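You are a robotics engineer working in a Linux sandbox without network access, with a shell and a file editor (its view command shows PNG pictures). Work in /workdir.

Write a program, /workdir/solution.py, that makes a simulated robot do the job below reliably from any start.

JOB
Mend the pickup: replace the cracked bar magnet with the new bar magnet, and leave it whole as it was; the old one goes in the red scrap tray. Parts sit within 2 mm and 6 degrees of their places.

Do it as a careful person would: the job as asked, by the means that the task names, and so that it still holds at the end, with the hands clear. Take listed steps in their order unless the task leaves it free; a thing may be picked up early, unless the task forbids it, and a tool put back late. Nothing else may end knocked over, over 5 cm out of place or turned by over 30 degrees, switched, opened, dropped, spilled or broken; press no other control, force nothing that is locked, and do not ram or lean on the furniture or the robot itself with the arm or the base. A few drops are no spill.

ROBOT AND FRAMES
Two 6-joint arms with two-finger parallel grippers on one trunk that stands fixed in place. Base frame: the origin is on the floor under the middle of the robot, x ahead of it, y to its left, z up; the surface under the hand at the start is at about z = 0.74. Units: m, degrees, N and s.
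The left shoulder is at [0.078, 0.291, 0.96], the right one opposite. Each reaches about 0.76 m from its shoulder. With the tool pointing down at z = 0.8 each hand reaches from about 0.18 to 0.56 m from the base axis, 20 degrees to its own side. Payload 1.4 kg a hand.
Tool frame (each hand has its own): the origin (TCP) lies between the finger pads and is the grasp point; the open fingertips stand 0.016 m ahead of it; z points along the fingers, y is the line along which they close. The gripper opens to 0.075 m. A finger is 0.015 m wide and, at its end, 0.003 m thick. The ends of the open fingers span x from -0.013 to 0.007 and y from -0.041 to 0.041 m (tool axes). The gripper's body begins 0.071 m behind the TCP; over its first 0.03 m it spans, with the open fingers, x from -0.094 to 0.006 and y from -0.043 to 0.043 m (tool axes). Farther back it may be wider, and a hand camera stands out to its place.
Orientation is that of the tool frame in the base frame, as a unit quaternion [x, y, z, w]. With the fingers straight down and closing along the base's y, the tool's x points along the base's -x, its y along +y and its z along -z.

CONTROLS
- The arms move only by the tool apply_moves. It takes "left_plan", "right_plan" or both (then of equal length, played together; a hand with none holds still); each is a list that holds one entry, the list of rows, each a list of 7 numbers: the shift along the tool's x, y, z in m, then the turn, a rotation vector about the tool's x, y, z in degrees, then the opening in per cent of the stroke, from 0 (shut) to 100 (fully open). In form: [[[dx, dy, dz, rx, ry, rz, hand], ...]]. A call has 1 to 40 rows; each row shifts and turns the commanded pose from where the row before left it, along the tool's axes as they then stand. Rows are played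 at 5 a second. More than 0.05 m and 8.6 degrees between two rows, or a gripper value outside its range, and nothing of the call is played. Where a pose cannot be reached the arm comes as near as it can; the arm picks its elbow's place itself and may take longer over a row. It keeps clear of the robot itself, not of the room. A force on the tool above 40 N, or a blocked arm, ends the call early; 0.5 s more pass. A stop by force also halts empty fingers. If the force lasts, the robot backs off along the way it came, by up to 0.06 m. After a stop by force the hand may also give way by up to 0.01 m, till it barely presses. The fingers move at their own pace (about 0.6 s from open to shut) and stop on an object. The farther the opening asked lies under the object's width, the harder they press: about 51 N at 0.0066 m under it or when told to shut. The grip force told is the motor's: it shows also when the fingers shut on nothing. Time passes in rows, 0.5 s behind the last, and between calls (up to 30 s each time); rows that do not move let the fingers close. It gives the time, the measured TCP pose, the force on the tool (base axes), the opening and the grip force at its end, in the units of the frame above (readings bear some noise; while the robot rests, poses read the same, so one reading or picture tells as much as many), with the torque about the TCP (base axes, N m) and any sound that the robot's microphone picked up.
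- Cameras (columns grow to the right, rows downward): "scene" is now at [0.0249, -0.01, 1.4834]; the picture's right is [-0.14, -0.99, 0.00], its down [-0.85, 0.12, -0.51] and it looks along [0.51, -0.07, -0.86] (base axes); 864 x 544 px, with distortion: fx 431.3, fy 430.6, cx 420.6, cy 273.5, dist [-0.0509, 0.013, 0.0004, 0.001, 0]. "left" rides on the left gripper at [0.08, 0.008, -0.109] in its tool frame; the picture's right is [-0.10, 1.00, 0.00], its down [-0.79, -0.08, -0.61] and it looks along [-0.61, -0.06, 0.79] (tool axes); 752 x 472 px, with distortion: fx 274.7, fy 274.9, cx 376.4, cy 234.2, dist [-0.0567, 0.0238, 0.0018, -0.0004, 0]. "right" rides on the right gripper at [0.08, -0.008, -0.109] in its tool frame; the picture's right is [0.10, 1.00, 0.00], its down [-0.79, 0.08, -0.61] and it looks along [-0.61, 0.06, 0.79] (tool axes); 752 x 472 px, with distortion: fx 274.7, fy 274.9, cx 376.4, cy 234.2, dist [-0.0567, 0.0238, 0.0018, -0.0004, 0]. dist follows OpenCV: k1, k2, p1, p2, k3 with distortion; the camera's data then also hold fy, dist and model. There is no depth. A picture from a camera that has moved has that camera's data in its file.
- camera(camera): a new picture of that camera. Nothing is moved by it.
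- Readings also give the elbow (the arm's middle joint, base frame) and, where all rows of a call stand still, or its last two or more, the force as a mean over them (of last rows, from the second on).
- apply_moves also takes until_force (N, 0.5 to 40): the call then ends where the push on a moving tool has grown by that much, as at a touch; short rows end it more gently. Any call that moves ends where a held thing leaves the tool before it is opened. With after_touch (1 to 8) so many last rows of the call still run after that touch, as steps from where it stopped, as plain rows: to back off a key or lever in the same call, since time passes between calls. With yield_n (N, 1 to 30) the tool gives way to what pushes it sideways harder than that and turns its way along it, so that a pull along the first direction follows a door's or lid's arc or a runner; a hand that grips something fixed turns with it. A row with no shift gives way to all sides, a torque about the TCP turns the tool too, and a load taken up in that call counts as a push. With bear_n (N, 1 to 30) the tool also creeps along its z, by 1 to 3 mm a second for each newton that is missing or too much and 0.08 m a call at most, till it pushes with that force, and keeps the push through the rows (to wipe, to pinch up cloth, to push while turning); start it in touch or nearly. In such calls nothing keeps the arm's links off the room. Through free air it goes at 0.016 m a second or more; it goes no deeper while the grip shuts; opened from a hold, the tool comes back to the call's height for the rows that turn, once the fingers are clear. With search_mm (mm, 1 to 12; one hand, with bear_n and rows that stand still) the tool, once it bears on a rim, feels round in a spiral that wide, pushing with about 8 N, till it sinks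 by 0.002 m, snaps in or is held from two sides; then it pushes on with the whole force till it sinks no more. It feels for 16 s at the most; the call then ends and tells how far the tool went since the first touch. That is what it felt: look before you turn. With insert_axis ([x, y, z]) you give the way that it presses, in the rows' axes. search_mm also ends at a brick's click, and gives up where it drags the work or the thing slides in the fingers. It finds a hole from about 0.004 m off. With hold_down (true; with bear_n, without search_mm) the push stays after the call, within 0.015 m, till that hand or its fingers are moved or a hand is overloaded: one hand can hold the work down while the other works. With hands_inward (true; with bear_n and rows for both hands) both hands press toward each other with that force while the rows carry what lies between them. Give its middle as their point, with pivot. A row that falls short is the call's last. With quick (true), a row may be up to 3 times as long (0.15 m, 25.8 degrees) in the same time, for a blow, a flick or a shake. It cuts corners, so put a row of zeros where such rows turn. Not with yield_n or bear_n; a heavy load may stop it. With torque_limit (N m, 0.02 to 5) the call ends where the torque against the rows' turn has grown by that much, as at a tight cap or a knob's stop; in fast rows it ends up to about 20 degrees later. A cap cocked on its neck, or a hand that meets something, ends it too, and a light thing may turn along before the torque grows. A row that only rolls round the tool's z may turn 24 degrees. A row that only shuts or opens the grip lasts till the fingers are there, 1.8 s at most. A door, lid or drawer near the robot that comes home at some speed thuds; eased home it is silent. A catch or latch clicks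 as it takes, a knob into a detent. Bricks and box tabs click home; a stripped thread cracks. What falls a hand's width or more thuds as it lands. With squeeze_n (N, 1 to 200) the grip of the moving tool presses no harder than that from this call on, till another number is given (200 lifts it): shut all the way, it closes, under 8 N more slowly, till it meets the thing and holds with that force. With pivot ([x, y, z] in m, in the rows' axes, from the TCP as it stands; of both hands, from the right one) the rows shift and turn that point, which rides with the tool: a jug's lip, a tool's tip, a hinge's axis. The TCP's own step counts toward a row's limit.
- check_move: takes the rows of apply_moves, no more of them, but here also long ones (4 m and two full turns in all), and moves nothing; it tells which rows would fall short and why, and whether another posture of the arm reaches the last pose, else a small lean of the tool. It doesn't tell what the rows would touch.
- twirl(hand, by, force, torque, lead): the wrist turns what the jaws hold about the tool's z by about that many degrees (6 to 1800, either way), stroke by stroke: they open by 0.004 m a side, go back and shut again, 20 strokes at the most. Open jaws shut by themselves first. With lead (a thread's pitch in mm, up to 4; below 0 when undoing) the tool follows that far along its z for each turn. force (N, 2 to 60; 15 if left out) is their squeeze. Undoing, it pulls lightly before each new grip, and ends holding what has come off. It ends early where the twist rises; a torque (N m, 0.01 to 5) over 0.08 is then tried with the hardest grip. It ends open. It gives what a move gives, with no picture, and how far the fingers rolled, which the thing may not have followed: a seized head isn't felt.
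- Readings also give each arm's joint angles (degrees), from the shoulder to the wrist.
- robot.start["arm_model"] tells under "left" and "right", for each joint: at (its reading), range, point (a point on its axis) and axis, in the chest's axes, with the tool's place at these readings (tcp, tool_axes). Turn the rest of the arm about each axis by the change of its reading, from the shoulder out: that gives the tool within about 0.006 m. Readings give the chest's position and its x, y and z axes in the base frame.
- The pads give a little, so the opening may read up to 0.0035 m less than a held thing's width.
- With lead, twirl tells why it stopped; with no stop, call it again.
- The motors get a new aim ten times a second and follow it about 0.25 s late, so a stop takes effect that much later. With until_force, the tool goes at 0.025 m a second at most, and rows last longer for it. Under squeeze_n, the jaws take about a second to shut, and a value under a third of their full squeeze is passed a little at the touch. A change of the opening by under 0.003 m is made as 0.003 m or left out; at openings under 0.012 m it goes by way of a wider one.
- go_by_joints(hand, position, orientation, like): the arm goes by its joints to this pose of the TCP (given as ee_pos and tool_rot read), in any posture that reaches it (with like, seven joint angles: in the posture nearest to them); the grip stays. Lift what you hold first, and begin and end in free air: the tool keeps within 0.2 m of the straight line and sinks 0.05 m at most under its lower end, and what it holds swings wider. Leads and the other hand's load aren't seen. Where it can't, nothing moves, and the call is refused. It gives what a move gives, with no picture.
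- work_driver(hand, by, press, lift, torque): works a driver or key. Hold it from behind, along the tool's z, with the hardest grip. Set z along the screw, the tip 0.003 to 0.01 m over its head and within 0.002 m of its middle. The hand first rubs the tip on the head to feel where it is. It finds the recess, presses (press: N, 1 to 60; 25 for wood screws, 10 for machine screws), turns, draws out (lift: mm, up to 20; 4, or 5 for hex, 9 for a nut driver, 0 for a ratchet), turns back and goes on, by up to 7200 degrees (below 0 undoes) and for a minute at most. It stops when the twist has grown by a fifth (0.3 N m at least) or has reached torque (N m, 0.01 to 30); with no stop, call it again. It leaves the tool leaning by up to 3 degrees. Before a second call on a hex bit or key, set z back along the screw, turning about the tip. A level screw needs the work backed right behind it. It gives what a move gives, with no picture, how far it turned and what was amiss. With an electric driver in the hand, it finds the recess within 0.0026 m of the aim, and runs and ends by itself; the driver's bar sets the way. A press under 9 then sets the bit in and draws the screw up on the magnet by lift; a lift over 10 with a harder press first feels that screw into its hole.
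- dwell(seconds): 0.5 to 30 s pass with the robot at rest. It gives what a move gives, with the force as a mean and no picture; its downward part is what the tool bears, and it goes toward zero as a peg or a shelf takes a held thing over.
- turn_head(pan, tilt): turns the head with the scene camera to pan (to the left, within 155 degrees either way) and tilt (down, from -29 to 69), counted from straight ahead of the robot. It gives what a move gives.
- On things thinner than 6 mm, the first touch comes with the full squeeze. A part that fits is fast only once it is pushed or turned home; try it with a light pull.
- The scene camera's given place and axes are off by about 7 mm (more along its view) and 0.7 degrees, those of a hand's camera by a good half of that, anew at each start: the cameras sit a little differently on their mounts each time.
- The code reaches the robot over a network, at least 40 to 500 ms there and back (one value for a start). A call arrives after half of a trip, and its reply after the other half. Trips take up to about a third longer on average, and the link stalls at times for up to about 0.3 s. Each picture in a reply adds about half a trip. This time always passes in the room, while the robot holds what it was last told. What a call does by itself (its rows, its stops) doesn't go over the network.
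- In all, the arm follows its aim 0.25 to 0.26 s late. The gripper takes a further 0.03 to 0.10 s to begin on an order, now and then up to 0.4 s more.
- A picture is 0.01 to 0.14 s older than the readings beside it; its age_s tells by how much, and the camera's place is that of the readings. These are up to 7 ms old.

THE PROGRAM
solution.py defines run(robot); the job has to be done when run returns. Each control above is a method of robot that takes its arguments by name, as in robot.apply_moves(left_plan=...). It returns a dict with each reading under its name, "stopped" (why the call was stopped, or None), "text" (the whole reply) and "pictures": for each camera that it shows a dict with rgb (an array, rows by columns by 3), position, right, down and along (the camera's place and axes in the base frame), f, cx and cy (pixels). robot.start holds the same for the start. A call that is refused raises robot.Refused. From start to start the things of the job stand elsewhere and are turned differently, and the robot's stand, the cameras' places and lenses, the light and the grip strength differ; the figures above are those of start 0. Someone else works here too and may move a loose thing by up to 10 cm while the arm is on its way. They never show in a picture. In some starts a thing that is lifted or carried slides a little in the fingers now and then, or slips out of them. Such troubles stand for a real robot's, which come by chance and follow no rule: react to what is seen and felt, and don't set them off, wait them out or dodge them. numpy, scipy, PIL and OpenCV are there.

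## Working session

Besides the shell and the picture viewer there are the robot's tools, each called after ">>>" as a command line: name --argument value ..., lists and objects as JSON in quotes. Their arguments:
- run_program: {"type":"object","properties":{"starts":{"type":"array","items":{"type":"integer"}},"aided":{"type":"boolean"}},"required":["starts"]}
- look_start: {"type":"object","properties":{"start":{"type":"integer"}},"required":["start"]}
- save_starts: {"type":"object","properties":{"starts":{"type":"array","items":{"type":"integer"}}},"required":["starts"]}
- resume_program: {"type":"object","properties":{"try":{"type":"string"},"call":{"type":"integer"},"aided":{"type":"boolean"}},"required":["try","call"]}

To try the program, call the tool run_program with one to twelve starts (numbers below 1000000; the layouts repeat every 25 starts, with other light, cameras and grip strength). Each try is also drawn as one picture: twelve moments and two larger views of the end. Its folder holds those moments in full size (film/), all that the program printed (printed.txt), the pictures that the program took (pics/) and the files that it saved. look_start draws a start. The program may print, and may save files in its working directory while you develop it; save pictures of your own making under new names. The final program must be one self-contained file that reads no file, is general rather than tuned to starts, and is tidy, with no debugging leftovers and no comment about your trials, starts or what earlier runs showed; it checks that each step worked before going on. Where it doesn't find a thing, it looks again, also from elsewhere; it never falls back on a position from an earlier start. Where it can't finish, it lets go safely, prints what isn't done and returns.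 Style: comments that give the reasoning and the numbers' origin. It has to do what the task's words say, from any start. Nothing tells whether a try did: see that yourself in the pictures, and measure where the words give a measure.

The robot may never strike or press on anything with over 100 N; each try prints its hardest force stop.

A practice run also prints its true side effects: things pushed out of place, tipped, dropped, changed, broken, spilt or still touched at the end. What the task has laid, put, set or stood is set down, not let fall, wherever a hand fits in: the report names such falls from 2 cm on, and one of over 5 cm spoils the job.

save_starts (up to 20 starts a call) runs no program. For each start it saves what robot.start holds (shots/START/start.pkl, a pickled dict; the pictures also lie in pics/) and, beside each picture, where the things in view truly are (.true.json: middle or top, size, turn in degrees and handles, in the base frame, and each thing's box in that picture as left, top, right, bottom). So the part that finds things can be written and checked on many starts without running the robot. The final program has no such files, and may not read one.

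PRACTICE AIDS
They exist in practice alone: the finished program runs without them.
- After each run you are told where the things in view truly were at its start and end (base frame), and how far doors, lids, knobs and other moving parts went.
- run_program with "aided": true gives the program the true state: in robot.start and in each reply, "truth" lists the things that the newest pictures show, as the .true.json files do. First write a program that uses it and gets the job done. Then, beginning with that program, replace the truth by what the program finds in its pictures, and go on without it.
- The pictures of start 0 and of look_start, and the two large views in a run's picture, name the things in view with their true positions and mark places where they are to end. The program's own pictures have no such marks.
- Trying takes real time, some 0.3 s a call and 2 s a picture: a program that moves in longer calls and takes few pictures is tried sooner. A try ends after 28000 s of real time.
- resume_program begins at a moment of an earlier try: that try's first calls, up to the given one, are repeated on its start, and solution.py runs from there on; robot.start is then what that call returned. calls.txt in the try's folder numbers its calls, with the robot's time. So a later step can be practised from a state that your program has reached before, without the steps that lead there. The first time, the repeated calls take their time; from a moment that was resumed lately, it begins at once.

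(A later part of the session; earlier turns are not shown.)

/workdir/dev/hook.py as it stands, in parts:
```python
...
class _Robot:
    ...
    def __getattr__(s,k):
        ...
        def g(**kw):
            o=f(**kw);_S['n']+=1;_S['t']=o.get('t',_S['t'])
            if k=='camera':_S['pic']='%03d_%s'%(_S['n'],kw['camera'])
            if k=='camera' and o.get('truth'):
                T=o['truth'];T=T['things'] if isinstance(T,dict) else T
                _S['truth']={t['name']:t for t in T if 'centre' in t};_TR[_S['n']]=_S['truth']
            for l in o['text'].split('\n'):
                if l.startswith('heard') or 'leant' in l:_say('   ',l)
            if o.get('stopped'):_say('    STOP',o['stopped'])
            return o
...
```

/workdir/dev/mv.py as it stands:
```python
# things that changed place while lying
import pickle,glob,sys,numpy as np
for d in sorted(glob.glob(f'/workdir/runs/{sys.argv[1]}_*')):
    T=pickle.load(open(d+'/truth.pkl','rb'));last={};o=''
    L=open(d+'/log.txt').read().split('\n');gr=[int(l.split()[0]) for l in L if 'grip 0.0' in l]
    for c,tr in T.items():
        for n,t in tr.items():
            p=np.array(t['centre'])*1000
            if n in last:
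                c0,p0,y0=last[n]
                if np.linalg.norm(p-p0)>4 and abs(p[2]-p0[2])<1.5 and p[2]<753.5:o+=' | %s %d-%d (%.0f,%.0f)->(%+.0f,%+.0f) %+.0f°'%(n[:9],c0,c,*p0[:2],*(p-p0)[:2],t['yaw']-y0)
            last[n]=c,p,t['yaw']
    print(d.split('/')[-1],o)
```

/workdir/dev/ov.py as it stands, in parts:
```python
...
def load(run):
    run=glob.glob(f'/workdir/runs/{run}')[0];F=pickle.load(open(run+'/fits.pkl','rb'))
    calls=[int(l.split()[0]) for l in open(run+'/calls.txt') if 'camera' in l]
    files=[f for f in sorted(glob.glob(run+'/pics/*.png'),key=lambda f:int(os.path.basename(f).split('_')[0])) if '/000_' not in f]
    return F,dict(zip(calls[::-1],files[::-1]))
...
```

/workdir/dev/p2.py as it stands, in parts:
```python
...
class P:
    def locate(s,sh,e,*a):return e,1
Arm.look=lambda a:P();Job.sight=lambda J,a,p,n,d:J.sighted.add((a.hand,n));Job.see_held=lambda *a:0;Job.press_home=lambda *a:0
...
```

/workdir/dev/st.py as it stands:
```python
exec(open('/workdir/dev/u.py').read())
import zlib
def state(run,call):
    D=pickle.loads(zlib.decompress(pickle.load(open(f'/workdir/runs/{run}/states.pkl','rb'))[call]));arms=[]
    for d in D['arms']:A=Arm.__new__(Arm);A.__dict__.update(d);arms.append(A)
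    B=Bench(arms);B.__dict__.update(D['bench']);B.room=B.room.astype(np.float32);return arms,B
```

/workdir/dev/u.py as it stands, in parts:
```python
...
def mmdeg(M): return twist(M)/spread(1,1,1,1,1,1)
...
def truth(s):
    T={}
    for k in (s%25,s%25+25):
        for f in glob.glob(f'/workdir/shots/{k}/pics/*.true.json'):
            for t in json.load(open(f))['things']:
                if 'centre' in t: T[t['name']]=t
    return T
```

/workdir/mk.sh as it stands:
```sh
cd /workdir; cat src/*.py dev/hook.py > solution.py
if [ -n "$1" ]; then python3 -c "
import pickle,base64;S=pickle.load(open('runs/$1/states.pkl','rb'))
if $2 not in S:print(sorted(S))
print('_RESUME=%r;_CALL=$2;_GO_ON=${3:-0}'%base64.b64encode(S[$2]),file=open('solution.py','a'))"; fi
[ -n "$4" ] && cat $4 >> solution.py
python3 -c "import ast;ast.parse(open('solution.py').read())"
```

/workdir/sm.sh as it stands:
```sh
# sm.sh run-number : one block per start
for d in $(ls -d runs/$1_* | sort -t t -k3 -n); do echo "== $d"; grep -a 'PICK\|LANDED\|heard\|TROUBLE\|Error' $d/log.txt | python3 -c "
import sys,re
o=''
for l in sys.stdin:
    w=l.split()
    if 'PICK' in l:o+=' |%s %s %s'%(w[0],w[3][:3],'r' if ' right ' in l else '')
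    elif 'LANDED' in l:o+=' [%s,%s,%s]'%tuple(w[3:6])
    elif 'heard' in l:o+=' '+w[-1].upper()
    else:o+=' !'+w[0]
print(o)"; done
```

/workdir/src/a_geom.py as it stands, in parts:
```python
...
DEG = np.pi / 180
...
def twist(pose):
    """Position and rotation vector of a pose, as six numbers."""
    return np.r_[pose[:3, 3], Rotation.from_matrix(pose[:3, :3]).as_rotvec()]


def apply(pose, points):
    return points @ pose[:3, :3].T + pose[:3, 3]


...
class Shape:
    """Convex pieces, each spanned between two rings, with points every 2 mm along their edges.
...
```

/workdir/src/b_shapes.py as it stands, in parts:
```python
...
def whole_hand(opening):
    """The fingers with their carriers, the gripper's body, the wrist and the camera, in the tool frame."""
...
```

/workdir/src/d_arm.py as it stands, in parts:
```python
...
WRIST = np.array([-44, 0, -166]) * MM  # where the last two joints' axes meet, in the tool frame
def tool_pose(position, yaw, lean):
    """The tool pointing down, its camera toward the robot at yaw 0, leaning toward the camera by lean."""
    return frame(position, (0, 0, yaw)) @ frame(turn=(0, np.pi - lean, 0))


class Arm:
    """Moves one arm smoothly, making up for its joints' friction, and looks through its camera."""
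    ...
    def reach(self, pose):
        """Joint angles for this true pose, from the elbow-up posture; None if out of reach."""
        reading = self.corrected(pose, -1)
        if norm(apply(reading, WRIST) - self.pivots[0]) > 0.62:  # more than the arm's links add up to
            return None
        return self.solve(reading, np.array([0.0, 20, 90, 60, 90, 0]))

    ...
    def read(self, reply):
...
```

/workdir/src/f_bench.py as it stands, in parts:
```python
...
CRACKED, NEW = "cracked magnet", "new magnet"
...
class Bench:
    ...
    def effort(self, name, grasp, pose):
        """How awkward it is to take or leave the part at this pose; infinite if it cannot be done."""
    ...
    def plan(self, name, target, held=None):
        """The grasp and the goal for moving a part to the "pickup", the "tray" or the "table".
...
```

```bash
cd /workdir; sed -i 's/    def locate(s,sh,e,\*a):return e,1/    in_front=[]\n    def locate(s,sh,e,*a):return e,1/' dev/p2.py; sh sm.sh 044; python3 dev/mv.py 044 | cut -c1-260; grep -a SLID runs/044_*/log.txt | sed 's/runs.044_start//;s/log.txt//;s/\.0 / /g;s/  */ /g' | cut -c1-90; cat > dev/tr.py <<'EOF'
# tr.py run name from to : true poses
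import pickle,sys
T=pickle.load(open(f'/workdir/runs/{sys.argv[1]}/truth.pkl','rb'))
for c,tr in T.items():
    for n,t in tr.items():
        if sys.argv[2] in n and int(sys.argv[3])<=c<=int(sys.argv[4]):print(c,n,[round(1000*v) for v in t['centre']],t['yaw'],'tilt',t['tilt'])
EOF
python3 dev/tr.py 044_start40 cover 18 30; python3 dev/tr.py 044_start42 bobbin 45 62;  python3 dev/tr.py 044_start43 bobbin 45 60; grep -a 'STOP' runs/044_start4[023]/log.txt | cut -c1-300
```

```text
== runs/044_start27
 |4 cov  POP |45 bob  |70 cra  |98 cra r !103 |107 cra r |141 new  [-0.2,0.3,-0.1] |179 bob  [0.6,0.6,-0.6] |213 cov  [-0.9,1.7,0.5] SNAP
== runs/044_start32
 |4 cov  POP |36 bob  |65 cra r |97 new  [-0.1,0.2,0.0] |143 bob  [1.7,3.0,7.5] [0.4,-0.6,-0.7] |197 cov  [0.3,0.6,0.6] SNAP
== runs/044_start33
 |4 cov  POP |37 bob  |67 cra r |104 new  [0.8,-0.5,-0.6] |142 bob  [0.8,0.6,1.3] |185 cov  [0.2,0.4,0.7] SNAP
== runs/044_start35
 |4 cov  POP |35 bob  |66 cra  |98 cra r |131 new  [0.4,-0.5,0.1] |167 bob  [-0.8,0.3,-0.1] |205 cov  [0.1,0.2,0.7] SNAP
== runs/044_start36
 |4 cov  POP |34 bob  |61 cra  |89 cra r |120 new  !133 |137 new  [0.1,0.6,-0.3] |173 bob  [0.7,0.2,-0.1] |210 cov  [0.2,-0.3,0.8] SNAP
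== runs/044_start37
 |4 cov  POP |34 bob  |62 cra  |90 cra r |120 new r |152 new  [0.5,0.3,-0.1] |192 bob  [-0.3,-0.1,0.0] |229 cov  [0.2,0.4,0.9] SNAP
== runs/044_start38
 |4 cov  POP |39 bob  |66 cra  |94 cra r |126 new  [0.2,0.1,0.4] |161 bob  [0.8,-0.4,-1.9] |200 cov  [-1.2,-1.2,0.7] SNAP
== runs/044_start39
 |4 cov  POP |36 bob  |62 cra  |90 cra r |120 new  [0.2,-0.2,-0.3] |153 bob  [0.5,-0.1,-0.1] |187 cov  [-0.2,-0.2,1.0] SNAP
== runs/044_start40
 |4 cov  POP !22 |27 bob  |63 cra  |90 cra r |121 new  [0.5,0.3,0.3] |162 bob  [0.2,0.7,-0.3] |195 cov  [0.1,0.5,3.7] SNAP
== runs/044_start42
 |4 cov  POP |34 bob  !51 |56 cra  |87 cra r |115 new r |143 new  [0.8,0.6,-0.6] |180 bob  [0.2,0.5,-0.2] |221 cov  [0.3,0.2,0.7] SNAP
== runs/044_start43
 |4 cov  POP |33 bob  !50 |55 cra  |84 cra r |118 new r |149 new  [0.8,0.5,0.1] !181 !185 !187 !189 !191
== runs/044_start49
 |4 cov  POP |34 bob  |60 cra  |90 cra r !100 |104 cra r !106 |110 cra r !118 |122 cra r !132 |136 cra r !146 |150 cra r !160
044_start27  | cracked b 97-101 (457,34)->(+93,-31) +0° | wound bob 188-194 (418,294)->(-7,+0) +0°
044_start32  | red scrap 86-96 (505,-210)->(+8,+1) +0°
044_start33  | wound bob 152-159 (474,254)->(-8,+0) +1°
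044_start35  | red scrap 120-130 (555,-160)->(+9,+1) +0° | new bar m 140-146 (453,52)->(+0,+5) +0°
044_start36  | cracked b 98-103 (352,-17)->(-7,+0) -1° | new bar m 119-123 (358,87)->(+68,+65) +1°
044_start37  | cracked b 99-104 (382,20)->(-3,+4) +1° | red scrap 110-120 (505,-160)->(+5,+2) +0° | new bar m 161-167 (389,39)->(+3,+3) +1° | wound bob 202-208 (482,304)->(-7,-1) +1°
044_start38 
044_start39  | new bar m 129-135 (417,87)->(-6,+3) +1° | wound bob 162-168 (441,234)->(-7,+0) +0°
044_start40  | new bar m 89-93 (464,58)->(+47,-33) +0°
044_start42 
044_start43  | cracked b 95-101 (392,59)->(+1,+4) +0°
044_start49 
27/: 85 191 SLID -0 0.1 0.8 0.1 -1 0 0.74 TRUE 548 129 z 63 yaw -90 tilt 3.0
27/:126 316 SLID 0 -0.2 1.5 0.1 -2.8 0.2 0.74 TRUE 550 2 z 19 yaw 0 tilt 2.0
32/: 82 164 SLID 0 -0 0.9 0.2 1.1 -0.1 0.81 TRUE 498 82 z 68 yaw -90 tilt 2.0
33/: 90 181 SLID 0 -0.1 0.6 0 1.1 -0.1 0.80 TRUE 498 84 z 68 yaw -90 tilt 2.0
36/: 22 51 SLID -0 0 -2.6 -0.1 -0.6 0 0.81 TRUE 497 180 z 70 yaw -90 tilt 1.0
36/: 77 152 SLID -0 0.2 0.2 -0.2 -1.5 -0.2 0.74 TRUE 495 180 z 59 yaw -90 tilt 0.0
37/:141 288 SLID 0 -0.1 -2.3 0.2 -2.1 -0.1 0.94 TRUE 390 44 z 31 yaw 136 tilt 1.0
38/:181 407 SLID 1.4 -0.1 -1.9 0 -1.4 0.6 0.85 TRUE 544 175 z 86 yaw -90 tilt 1.0
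42/:135 293 SLID -0 -0 -0.7 -0.2 1.1 -0.1 0.96 TRUE 374 -53 z 18 yaw -180 tilt 4.0
42/:200 415 SLID -0.1 -0 -2.6 0 2.7 0 0.90 TRUE 493 182 z 80 yaw 90 tilt 3.0
43/:139 327 SLID 0 0 0.9 0.1 1.7 -0.1 0.94 TRUE 388 57 z 35 yaw 135 tilt 1.0
49/: 50 103 SLID -0 -0 -0.6 -0.1 -1.1 -0 0.86 TRUE 435 124 z 62 yaw -45 tilt 0.0
49/: 53 111 SLID 1.9 -0.2 -0.4 -0.2 1.4 -0.2 0.77 TRUE 280 185 z 25 yaw -45 tilt 2.0
18 pickup cover [545, 130, 779] -90.0 tilt 0
20 pickup cover [548, 129, 818] -90.0 tilt 1
27 pickup cover [459, 252, 751] -90.0 tilt 0
30 pickup cover [459, 252, 751] -90.0 tilt 0
45 wound bobbin [496, 180, 782] -90.0 tilt 0
48 wound bobbin [495, 180, 782] -90.0 tilt 1
50 wound bobbin [497, 178, 803] -90.0 tilt 0
56 wound bobbin [505, 294, 746] 12.0 tilt 0
59 wound bobbin [505, 294, 746] 12.0 tilt 0
61 wound bobbin [505, 294, 746] 12.0 tilt 0
47 wound bobbin [495, 130, 782] -90.0 tilt 0
49 wound bobbin [496, 128, 803] -90.0 tilt 0
55 wound bobbin [556, 180, 754] -58.0 tilt 17
58 wound bobbin [556, 180, 754] -58.0 tilt 17
60 wound bobbin [556, 180, 754] -58.0 tilt 17
runs/044_start40/log.txt: 22    54     STOP stopped in row 8 (left hand): the held thing left the tool; the commanded pose is now the measured one
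runs/044_start42/log.txt: 51   103     STOP stopped in row 9 (left hand): the held thing left the tool; the commanded pose is now the measured one
runs/044_start43/log.txt: 50   109     STOP stopped in row 8 (left hand): the held thing left the tool; the commanded pose is now the measured one
```

```bash
cd /workdir && sed -n '/^ 8[89]/p;/^ 9[0-9]/p;/^10[0-6]/p' runs/044_start49/log.txt | cut -c1-170 | sed 's/  */ /g'; python3 - <<'EOF'
exec(open('/workdir/dev/st.py').read())
arms,B=state('044_start49',90);a=arms[1];print(a.limits.T)
g,G=B.plan(CRACKED,'tray');print(g.lean/DEG,g.by_ends,mmdeg(G),a.reach(B.place[CRACKED]@g.pose),a.reach(G@g.pose),B.effort(CRACKED,g,B.place[CRACKED]),B.effort(CRACKED,g,G))
EOF
ls runs/044_start43/pics | sed -n '1,200p' | grep scene | head -5
```

```text
 88 185 move 0.0 0.0 25.6 | 0.0 0.0 0.0 left -2.4 1.6 -2.1 | 0.1 0.4 0.1 F 0.3 0.0 -1.7
 89 185 see magnet 0.86 -1.1 0.7 1.9 -0.0 -0.0 -0.6
 89 185 travel left err -9.6 -0.7 -1.4 2.3 -0.5 -2.6
 90 199 PICK cracked magnet right lean 35 ends False at 316.6 91.9 740.0 0.0 0.0 -0.9
 91 201 grip 21.3 -> 20.9
 91 201 travel right err -8.3 -1.1 4.0 -0.8 1.1 2.4
 93 209 see magnet 0.92 -0.5 9.0 9.2 -0.0 0.0 0.7
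 96 214 nudge -0.9 -4.4 -9.0 | 0.7 -0.4 0.5 left -1.9 2.2 -1.1 | 1.0 -0.4 0.5 F -0.9 -0.2 1.5
 98 217 nudge -2.4 -2.6 -9.0 | 1.0 -0.4 0.1 left 1.9 -1.2 -0.2 | 0.9 -0.2 -0.4 F -0.1 -0.9 0.6
 99 217 steer 0.1 1.6 h25 y-0.5 | -0.5 -0.7 h17 y-0.1 | -0.3 -0.3 h8 y0.2 m0.85 tilt -1.0 0.2 elbow 87
100 219 TROUBLE the right arm stopped: out of reach
101 222 move 0.0 0.0 94.5 | -0.0 0.0 -0.0 left -1.6 -0.2 1.0 | -0.7 0.4 0.0 F -0.2 0.7 -1.0
101 222 travel right err -8.3 -1.1 -4.5 -0.8 1.1 2.4
104 231 SURVEY pickup 425 122 -45; leaflet 359 323 -43; tray 633 -76 -45; rest 492 -47 -46; new magnet 370 36 -127; cracked magnet 320 96 0; bobbin 272 185 -45; cover 3
104 231 PICK cracked magnet right lean 35 ends False at 320.1 95.8 740.0 0.0 0.0 0.1
105 246 grip 21.3 -> 20.9
105 246 travel right err -8.3 -1.1 -4.5 -0.8 1.1 2.4
106 253 TROUBLE the right arm stopped: out of reach
000_scene.json
000_scene.png
006_scene.json
006_scene.png
073_scene.jsonTraceback (most recent call last):
  File "<stdin>", line 2, in <module>
  File "<string>", line 4, in state
KeyError: 90
```

```bash
cd /workdir && python3 - <<'EOF'
exec(open('/workdir/dev/st.py').read())
import zlib;S=pickle.load(open('/workdir/runs/044_start49/states.pkl','rb'));print(sorted(S))
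arms,B=state('044_start49',104);a=arms[1];print(a.limits.T)
g,G=B.plan(CRACKED,'tray');print(g.lean/DEG,g.by_ends,mmdeg(G),a.reach(B.place[CRACKED]@g.pose),a.reach(G@g.pose),B.effort(CRACKED,g,B.place[CRACKED]),B.effort(CRACKED,g,G))
print(a.angles, mmdeg(B.place[CRACKED]@g.pose))
EOF
python3 - <<'EOF'
s=open('/workdir/dev/hook.py').read()
s=s.replace("if l.startswith('heard') or 'leant' in l:","if l.startswith('heard') or 'leant' in l or 'reach' in l or 'short' in l:")
open('/workdir/dev/hook.py','w').write(s)
EOF
sh mk.sh 044_start49 104 0
```

```text
[4, 22, 34, 50, 60, 78, 89, 100, 104, 106, 110, 118, 122, 132, 136, 146, 150]
[[-148.00 -88.00   2.00 -88.00   2.00 -118.00]
 [173.00 118.00 175.00  88.00 178.00 118.00]]
35.0 False [633.17 -76.15 744.00   0.00   0.00  44.78] [ 63.23  47.89  90.72  23.98 122.07  60.76] [ 18.64  72.55  43.05  30.44  76.35 -19.60] 4.666666666666666 9.03577852906487
[-10.43 -23.78 115.24  77.11  88.16  -7.71] [314.31  95.83 757.48  -0.11 145.00   0.03]
```

>>> resume_program --try "044_start49" --call 104

```text
start 49: the program ran to its end; ended at 249 s after 2 calls; force stops 0; side effects: none; picture: runs/045_start49/film.png
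truly, at the start (base frame, m): new bar magnet middle [0.381, 0.037, 0.743], turned -127.0 degrees; wound bobbin middle [0.435, 0.124, 0.782], turned -45.0 degrees; pickup cover middle [0.435, 0.124, 0.779], turned -45.0 degrees; red scrap tray top [0.647, -0.074, 0.744], turned -45.0 degrees; pickup leaflet middle [0.417, 0.378, 0.873], turned -43.0 degrees; magnet rest middle [0.506, -0.046, 0.744], turned -45.0 degrees; red scrap tray middle [0.647, -0.074, 0.752], turned -45.0 degrees
truly, at the end (base frame, m): new bar magnet middle [0.381, 0.037, 0.743], turned -127.0 degrees; wound bobbin middle [0.281, 0.186, 0.746], turned -45.0 degrees; pickup cover middle [0.339, 0.24, 0.751], turned -45.0 degrees; cracked bar magnet middle [0.329, 0.096, 0.743], turned 0.0 degrees; red scrap tray top [0.647, -0.074, 0.744], turned -45.0 degrees; magnet rest middle [0.506, -0.046, 0.744], turned -45.0 degrees; pickup leaflet middle [0.417, 0.378, 0.873], turned -43.0 degrees; red scrap tray middle [0.647, -0.074, 0.752], turned -45.0 degrees
106 the right arm stopped: out of reach
```

```bash
cd /workdir && cat runs/045_start49/log.txt | cut -c1-600
```

```text
104     0 PICK cracked magnet right lean 35 ends False at 320.1  95.8 740.0   0.0   0.0   0.1
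105   241   grip 21.3 -> 20.9
105   241   travel right err  -8.3  -1.1  -4.5  -0.8   1.1   2.4
106   249     right hand out of reach, approached as far as the arm can: row 34 (row 34: the arm would meet the robot's body; short by 0.004 m and 0.0 degrees)
106   249 TROUBLE the right arm stopped: out of reach
106   249 END cpu 9
```

```bash
cd /workdir && cat src/a_geom.py src/b_shapes.py src/c_pic.py src/d_arm.py > solution.py && cat >> solution.py <<'EOF'
import re,pickle
def run(robot):
    out=[]
    for hand,ys in(('right',(0.1,-0.05,-0.2)),('left',(0.0,0.15,0.3))):
        a=Arm(robot,hand)
        for y in ys:
            for z in (0.76,0.85):
                for yaw,lean in ((0,10),(0,25),(0,40),(45,25),(-45,25),(90,15),(-90,15)):
                    P=[a.reading,tool_pose((.4,y,.9),yaw*DEG,lean*DEG)]+[tool_pose((x,y,z),yaw*DEG,lean*DEG) for x in np.arange(.42,.1,-.01)]
                    rows=[[*(twist(inv(p)@q)/(1,1,1,DEG,DEG,DEG)).tolist(),100] for p,q in zip(P,P[1:])]
                    try:t=robot.check_move(**{hand+'_plan':[rows]})['text']
                    except robot.Refused as e:t=str(e)
                    out.append((hand,y,z,yaw,lean,t))
    pickle.dump(out,open('cm.pkl','wb'));print(out[2][-1][:500])
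EOF
```

```text
(no output)
```

>>> resume_program --try "044_start49" --call 2

```text
start 49: the program crashed; ended at 13 s after 0 calls; force stops 0; side effects: none; picture: runs/046_start49/film.png
truly, at the start (base frame, m): new bar magnet middle [0.381, 0.037, 0.743], turned -127.0 degrees; wound bobbin middle [0.435, 0.124, 0.782], turned -45.0 degrees; pickup cover middle [0.435, 0.124, 0.779], turned -45.0 degrees; red scrap tray top [0.647, -0.074, 0.744], turned -45.0 degrees; pickup leaflet middle [0.417, 0.378, 0.873], turned -43.0 degrees; magnet rest middle [0.506, -0.046, 0.744], turned -45.0 degrees; red scrap tray middle [0.647, -0.074, 0.752], turned -45.0 degrees
truly, at the end (base frame, m): new bar magnet middle [0.381, 0.037, 0.743], turned -127.0 degrees; wound bobbin middle [0.435, 0.124, 0.782], turned -45.0 degrees; pickup cover middle [0.435, 0.124, 0.779], turned -45.0 degrees; red scrap tray top [0.647, -0.074, 0.744], turned -45.0 degrees; pickup leaflet middle [0.417, 0.378, 0.873], turned -43.0 degrees
Traceback (most recent call last):
  File "solution.py", line 564, in run
    a=Arm(robot,hand)
  File "solution.py", line 369, in __init__
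    self.mount = inv(self.reading) @ Picture(start["pictures"][hand]).pose
                                             ~~~~~~~~~~~~~~~~~^^^^^^
KeyError: 'right'
```

```bash
cd /workdir && sed -i "s/^        a=Arm(robot,hand)/        robot.start['pictures'][hand]=robot.camera(camera=hand)['pictures'][hand];a=Arm(robot,hand)/" solution.py
```

```text
(no output)
```

>>> resume_program --try "044_start49" --call 2

```text
start 49: the program ran to its end; ended at 34 s after 86 calls; force stops 0; side effects: none; picture: runs/047_start49/film.png
truly, at the start (base frame, m): new bar magnet middle [0.381, 0.037, 0.743], turned -127.0 degrees; wound bobbin middle [0.435, 0.124, 0.782], turned -45.0 degrees; pickup cover middle [0.435, 0.124, 0.779], turned -45.0 degrees; red scrap tray top [0.647, -0.074, 0.744], turned -45.0 degrees; pickup leaflet middle [0.417, 0.378, 0.873], turned -43.0 degrees; magnet rest middle [0.506, -0.046, 0.744], turned -45.0 degrees; red scrap tray middle [0.647, -0.074, 0.752], turned -45.0 degrees
truly, at the end (base frame, m): new bar magnet middle [0.381, 0.037, 0.743], turned -127.0 degrees; wound bobbin middle [0.435, 0.124, 0.782], turned -45.0 degrees; pickup cover middle [0.435, 0.124, 0.779], turned -45.0 degrees; red scrap tray top [0.647, -0.074, 0.744], turned -45.0 degrees; pickup leaflet middle [0.417, 0.378, 0.873], turned -43.0 degrees
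right hand would fall short: row 12, 13, 14, 15, 16, 17, 18, 19, 20, 21, 22, 23, 24, 25, 26, 27, 28, 29, 30, 31, 32, 33 (row 12: the arm would meet the robot's body; short by 0.007 m and 0.0 degrees; no clear posture reaches the last pose from here)
```

```bash
cd /workdir && cat > dev/s8.py <<'EOF'
exec(open('/workdir/dev/st.py').read())
import re
arms,B=state('044_start49',104);A={a.hand:a for a in arms}
for a in arms:a.error=np.eye(4)
H=whole_hand(.075);cam=Shape(H.pieces[-1:]).points
for hand,y,z,yaw,lean,t in pickle.load(open('runs/047_start49/cm.pkl','rb')):
    m=re.search(r'\(row (\d+): ([^;]*);(?: short by ([\d.]+))?',t)
    if not m:print(hand[0],y,z,yaw,lean,t[:60]);continue
    k=int(m[1]);x=.42-.01*(k-2)+(float(m[3]) if m[3] else 0);P=tool_pose((x,y,z),yaw*DEG,lean*DEG);c=apply(P,cam);w=apply(P,WRIST)
    if 'body' in m[2] and k>2:print(hand[0],y,z,yaw,lean,'x %.3f'%x,'cam x %.3f z %.2f-%.2f y %.2f'%(c[:,0].min(),c[:,2].min(),c[:,2].max(),c[:,1].mean()),'wrist',(w*100).round(1))
    else:print(hand[0],y,z,yaw,lean,'   ',k,m[2][:30])
EOF
python3 dev/s8.py | grep -v '    ' | cut -c1-100
```

```text
r 0.1 0.76 0 25 x 0.317 cam x 0.171 z 0.80-0.85 y 0.10 wrist [ 28.70  10.00  92.90]
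r 0.1 0.76 0 40 x 0.327 cam x 0.167 z 0.77-0.82 y 0.10 wrist [ 25.40  10.00  91.50]
r 0.1 0.76 45 25 x 0.273 cam x 0.153 z 0.80-0.85 y 0.01 wrist [ 25.20   7.90  92.90]
r 0.1 0.85 0 25 x 0.183 cam x 0.037 z 0.89-0.94 y 0.10 wrist [ 15.30  10.00 101.90]
r 0.1 0.85 0 40 x 0.186 cam x 0.026 z 0.86-0.91 y 0.10 wrist [ 11.30  10.00 100.50]
r 0.1 0.85 45 25 x 0.210 cam x 0.090 z 0.89-0.94 y 0.01 wrist [ 18.90   7.90 101.90]
r -0.05 0.76 0 10 x 0.285 cam x 0.163 z 0.83-0.87 y -0.05 wrist [ 30.00  -5.00  93.10]
r -0.05 0.76 0 25 x 0.315 cam x 0.169 z 0.80-0.85 y -0.05 wrist [ 28.50  -5.00  92.90]
r -0.05 0.76 0 40 x 0.326 cam x 0.166 z 0.77-0.82 y -0.05 wrist [ 25.30  -5.00  91.50]
r -0.05 0.76 45 25 x 0.272 cam x 0.152 z 0.80-0.85 y -0.14 wrist [ 25.10  -7.10  92.90]
r -0.05 0.76 -45 25 x 0.286 cam x 0.166 z 0.80-0.85 y 0.04 wrist [ 26.50  -2.90  92.90]
r -0.05 0.76 90 15 x 0.234 cam x 0.210 z 0.82-0.87 y -0.16 wrist [ 23.40  -5.00  93.20]
r -0.05 0.85 0 10 x 0.177 cam x 0.055 z 0.92-0.96 y -0.05 wrist [ 19.20  -5.00 102.10]
r -0.05 0.85 0 25 x 0.181 cam x 0.035 z 0.89-0.94 y -0.05 wrist [ 15.10  -5.00 101.90]
r -0.05 0.85 0 40 x 0.187 cam x 0.027 z 0.86-0.91 y -0.05 wrist [ 11.40  -5.00 100.50]
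r -0.05 0.85 45 25 x 0.210 cam x 0.090 z 0.89-0.94 y -0.14 wrist [ 18.90  -7.10 101.90]
r -0.05 0.85 -45 25 x 0.209 cam x 0.089 z 0.89-0.94 y 0.04 wrist [ 18.80  -2.90 101.90]
r -0.05 0.85 90 15 x 0.215 cam x 0.191 z 0.91-0.96 y -0.16 wrist [ 21.50  -5.00 102.20]
r -0.2 0.76 0 10 x 0.285 cam x 0.163 z 0.83-0.87 y -0.20 wrist [ 30.00 -20.00  93.10]
r -0.2 0.76 0 25 x 0.314 cam x 0.168 z 0.80-0.85 y -0.20 wrist [ 28.40 -20.00  92.90]
r -0.2 0.76 0 40 x 0.325 cam x 0.165 z 0.77-0.82 y -0.20 wrist [ 25.20 -20.00  91.50]
r -0.2 0.76 45 25 x 0.271 cam x 0.151 z 0.80-0.85 y -0.29 wrist [ 25.00 -22.10  92.90]
r -0.2 0.76 -45 25 x 0.285 cam x 0.165 z 0.80-0.85 y -0.11 wrist [ 26.40 -17.90  92.90]
r -0.2 0.76 90 15 x 0.233 cam x 0.209 z 0.82-0.87 y -0.31 wrist [ 23.30 -20.00  93.20]
r -0.2 0.85 0 10 x 0.176 cam x 0.054 z 0.92-0.96 y -0.20 wrist [ 19.10 -20.00 102.10]
r -0.2 0.85 0 25 x 0.181 cam x 0.035 z 0.89-0.94 y -0.20 wrist [ 15.10 -20.00 101.90]
r -0.2 0.85 0 40 x 0.256 cam x 0.096 z 0.86-0.91 y -0.20 wrist [ 18.30 -20.00 100.50]
r -0.2 0.85 45 25 x 0.224 cam x 0.104 z 0.89-0.94 y -0.29 wrist [ 20.30 -22.10 101.90]
r -0.2 0.85 -45 25 x 0.208 cam x 0.088 z 0.89-0.94 y -0.11 wrist [ 18.70 -17.90 101.90]
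r -0.2 0.85 90 15 x 0.214 cam x 0.190 z 0.91-0.96 y -0.31 wrist [ 21.40 -20.00 102.20]
l 0.0 0.76 0 10 x 0.285 cam x 0.163 z 0.83-0.87 y 0.00 wrist [ 30.00   0.00  93.10]
l 0.0 0.76 0 25 x 0.316 cam x 0.170 z 0.80-0.85 y 0.00 wrist [ 28.60   0.00  92.90]
l 0.0 0.76 0 40 x 0.329 cam x 0.169 z 0.77-0.82 y 0.00 wrist [ 25.60   0.00  91.50]
l 0.0 0.76 45 25 x 0.288 cam x 0.168 z 0.80-0.85 y -0.09 wrist [ 26.70  -2.10  92.90]
l 0.0 0.76 -45 25 x 0.274 cam x 0.154 z 0.80-0.85 y 0.09 wrist [ 25.30   2.10  92.90]
l 0.0 0.76 -90 15 x 0.236 cam x 0.212 z 0.82-0.87 y 0.11 wrist [ 23.60   0.00  93.20]
l 0.0 0.85 0 10 x 0.178 cam x 0.056 z 0.92-0.96 y 0.00 wrist [ 19.30   0.00 102.10]
l 0.0 0.85 0 25 x 0.182 cam x 0.036 z 0.89-0.94 y 0.00 wrist [ 15.20   0.00 101.90]
l 0.0 0.85 0 40 x 0.188 cam x 0.028 z 0.86-0.91 y 0.00 wrist [ 11.50   0.00 100.50]
l 0.0 0.85 45 25 x 0.210 cam x 0.090 z 0.89-0.94 y -0.09 wrist [ 18.90  -2.10 101.90]
l 0.0 0.85 -45 25 x 0.210 cam x 0.090 z 0.89-0.94 y 0.09 wrist [ 18.90   2.10 101.90]
l 0.0 0.85 -90 15 x 0.217 cam x 0.193 z 0.91-0.96 y 0.11 wrist [ 21.70   0.00 102.20]
l 0.15 0.76 0 10 x 0.286 cam x 0.164 z 0.83-0.87 y 0.15 wrist [ 30.10  15.00  93.10]
l 0.15 0.76 0 25 x 0.316 cam x 0.170 z 0.80-0.85 y 0.15 wrist [ 28.60  15.00  92.90]
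l 0.15 0.76 0 40 x 0.329 cam x 0.169 z 0.77-0.82 y 0.15 wrist [ 25.60  15.00  91.50]
l 0.15 0.76 45 25 x 0.287 cam x 0.167 z 0.80-0.85 y 0.06 wrist [ 26.60  12.90  92.90]
l 0.15 0.76 -45 25 x 0.274 cam x 0.154 z 0.80-0.85 y 0.24 wrist [ 25.30  17.10  92.90]
l 0.15 0.76 -90 15 x 0.235 cam x 0.211 z 0.82-0.87 y 0.26 wrist [ 23.50  15.00  93.20]
l 0.15 0.85 0 10 x 0.178 cam x 0.056 z 0.92-0.96 y 0.15 wrist [ 19.30  15.00 102.10]
l 0.15 0.85 0 25 x 0.182 cam x 0.036 z 0.89-0.94 y 0.15 wrist [ 15.20  15.00 101.90]
l 0.15 0.85 0 40 x 0.188 cam x 0.028 z 0.86-0.91 y 0.15 wrist [ 11.50  15.00 100.50]
l 0.15 0.85 45 25 x 0.211 cam x 0.091 z 0.89-0.94 y 0.06 wrist [ 19.00  12.90 101.90]
l 0.15 0.85 -45 25 x 0.211 cam x 0.091 z 0.89-0.94 y 0.24 wrist [ 19.00  17.10 101.90]
l 0.15 0.85 -90 15 x 0.217 cam x 0.193 z 0.91-0.96 y 0.26 wrist [ 21.70  15.00 102.20]
l 0.3 0.76 0 10 x 0.286 cam x 0.164 z 0.83-0.87 y 0.30 wrist [ 30.10  30.00  93.10]
l 0.3 0.76 0 25 x 0.316 cam x 0.170 z 0.80-0.85 y 0.30 wrist [ 28.60  30.00  92.90]
l 0.3 0.76 0 40 x 0.328 cam x 0.168 z 0.77-0.82 y 0.30 wrist [ 25.50  30.00  91.50]
l 0.3 0.76 45 25 x 0.287 cam x 0.167 z 0.80-0.85 y 0.21 wrist [ 26.60  27.90  92.90]
l 0.3 0.76 -45 25 x 0.274 cam x 0.154 z 0.80-0.85 y 0.39 wrist [ 25.30  32.10  92.90]
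l 0.3 0.76 90 15 x 0.235 cam x 0.211 z 0.82-0.87 y 0.19 wrist [ 23.50  30.00  93.20]
l 0.3 0.76 -90 15 x 0.235 cam x 0.211 z 0.82-0.87 y 0.41 wrist [ 23.50  30.00  93.20]
l 0.3 0.85 0 10 x 0.255 cam x 0.133 z 0.92-0.96 y 0.30 wrist [ 27.00  30.00 102.10]
l 0.3 0.85 0 25 x 0.267 cam x 0.121 z 0.89-0.94 y 0.30 wrist [ 23.70  30.00 101.90]
l 0.3 0.85 0 40 x 0.267 cam x 0.107 z 0.86-0.91 y 0.30 wrist [ 19.40  30.00 100.50]
l 0.3 0.85 45 25 x 0.211 cam x 0.091 z 0.89-0.94 y 0.21 wrist [ 19.00  27.90 101.90]
l 0.3 0.85 -45 25 x 0.211 cam x 0.091 z 0.89-0.94 y 0.39 wrist [ 19.00  32.10 101.90]
l 0.3 0.85 90 15 x 0.217 cam x 0.193 z 0.91-0.96 y 0.19 wrist [ 21.70  30.00 102.20]
l 0.3 0.85 -90 15 x 0.217 cam x 0.193 z 0.91-0.96 y 0.41 wrist [ 21.70  30.00 102.20]
```

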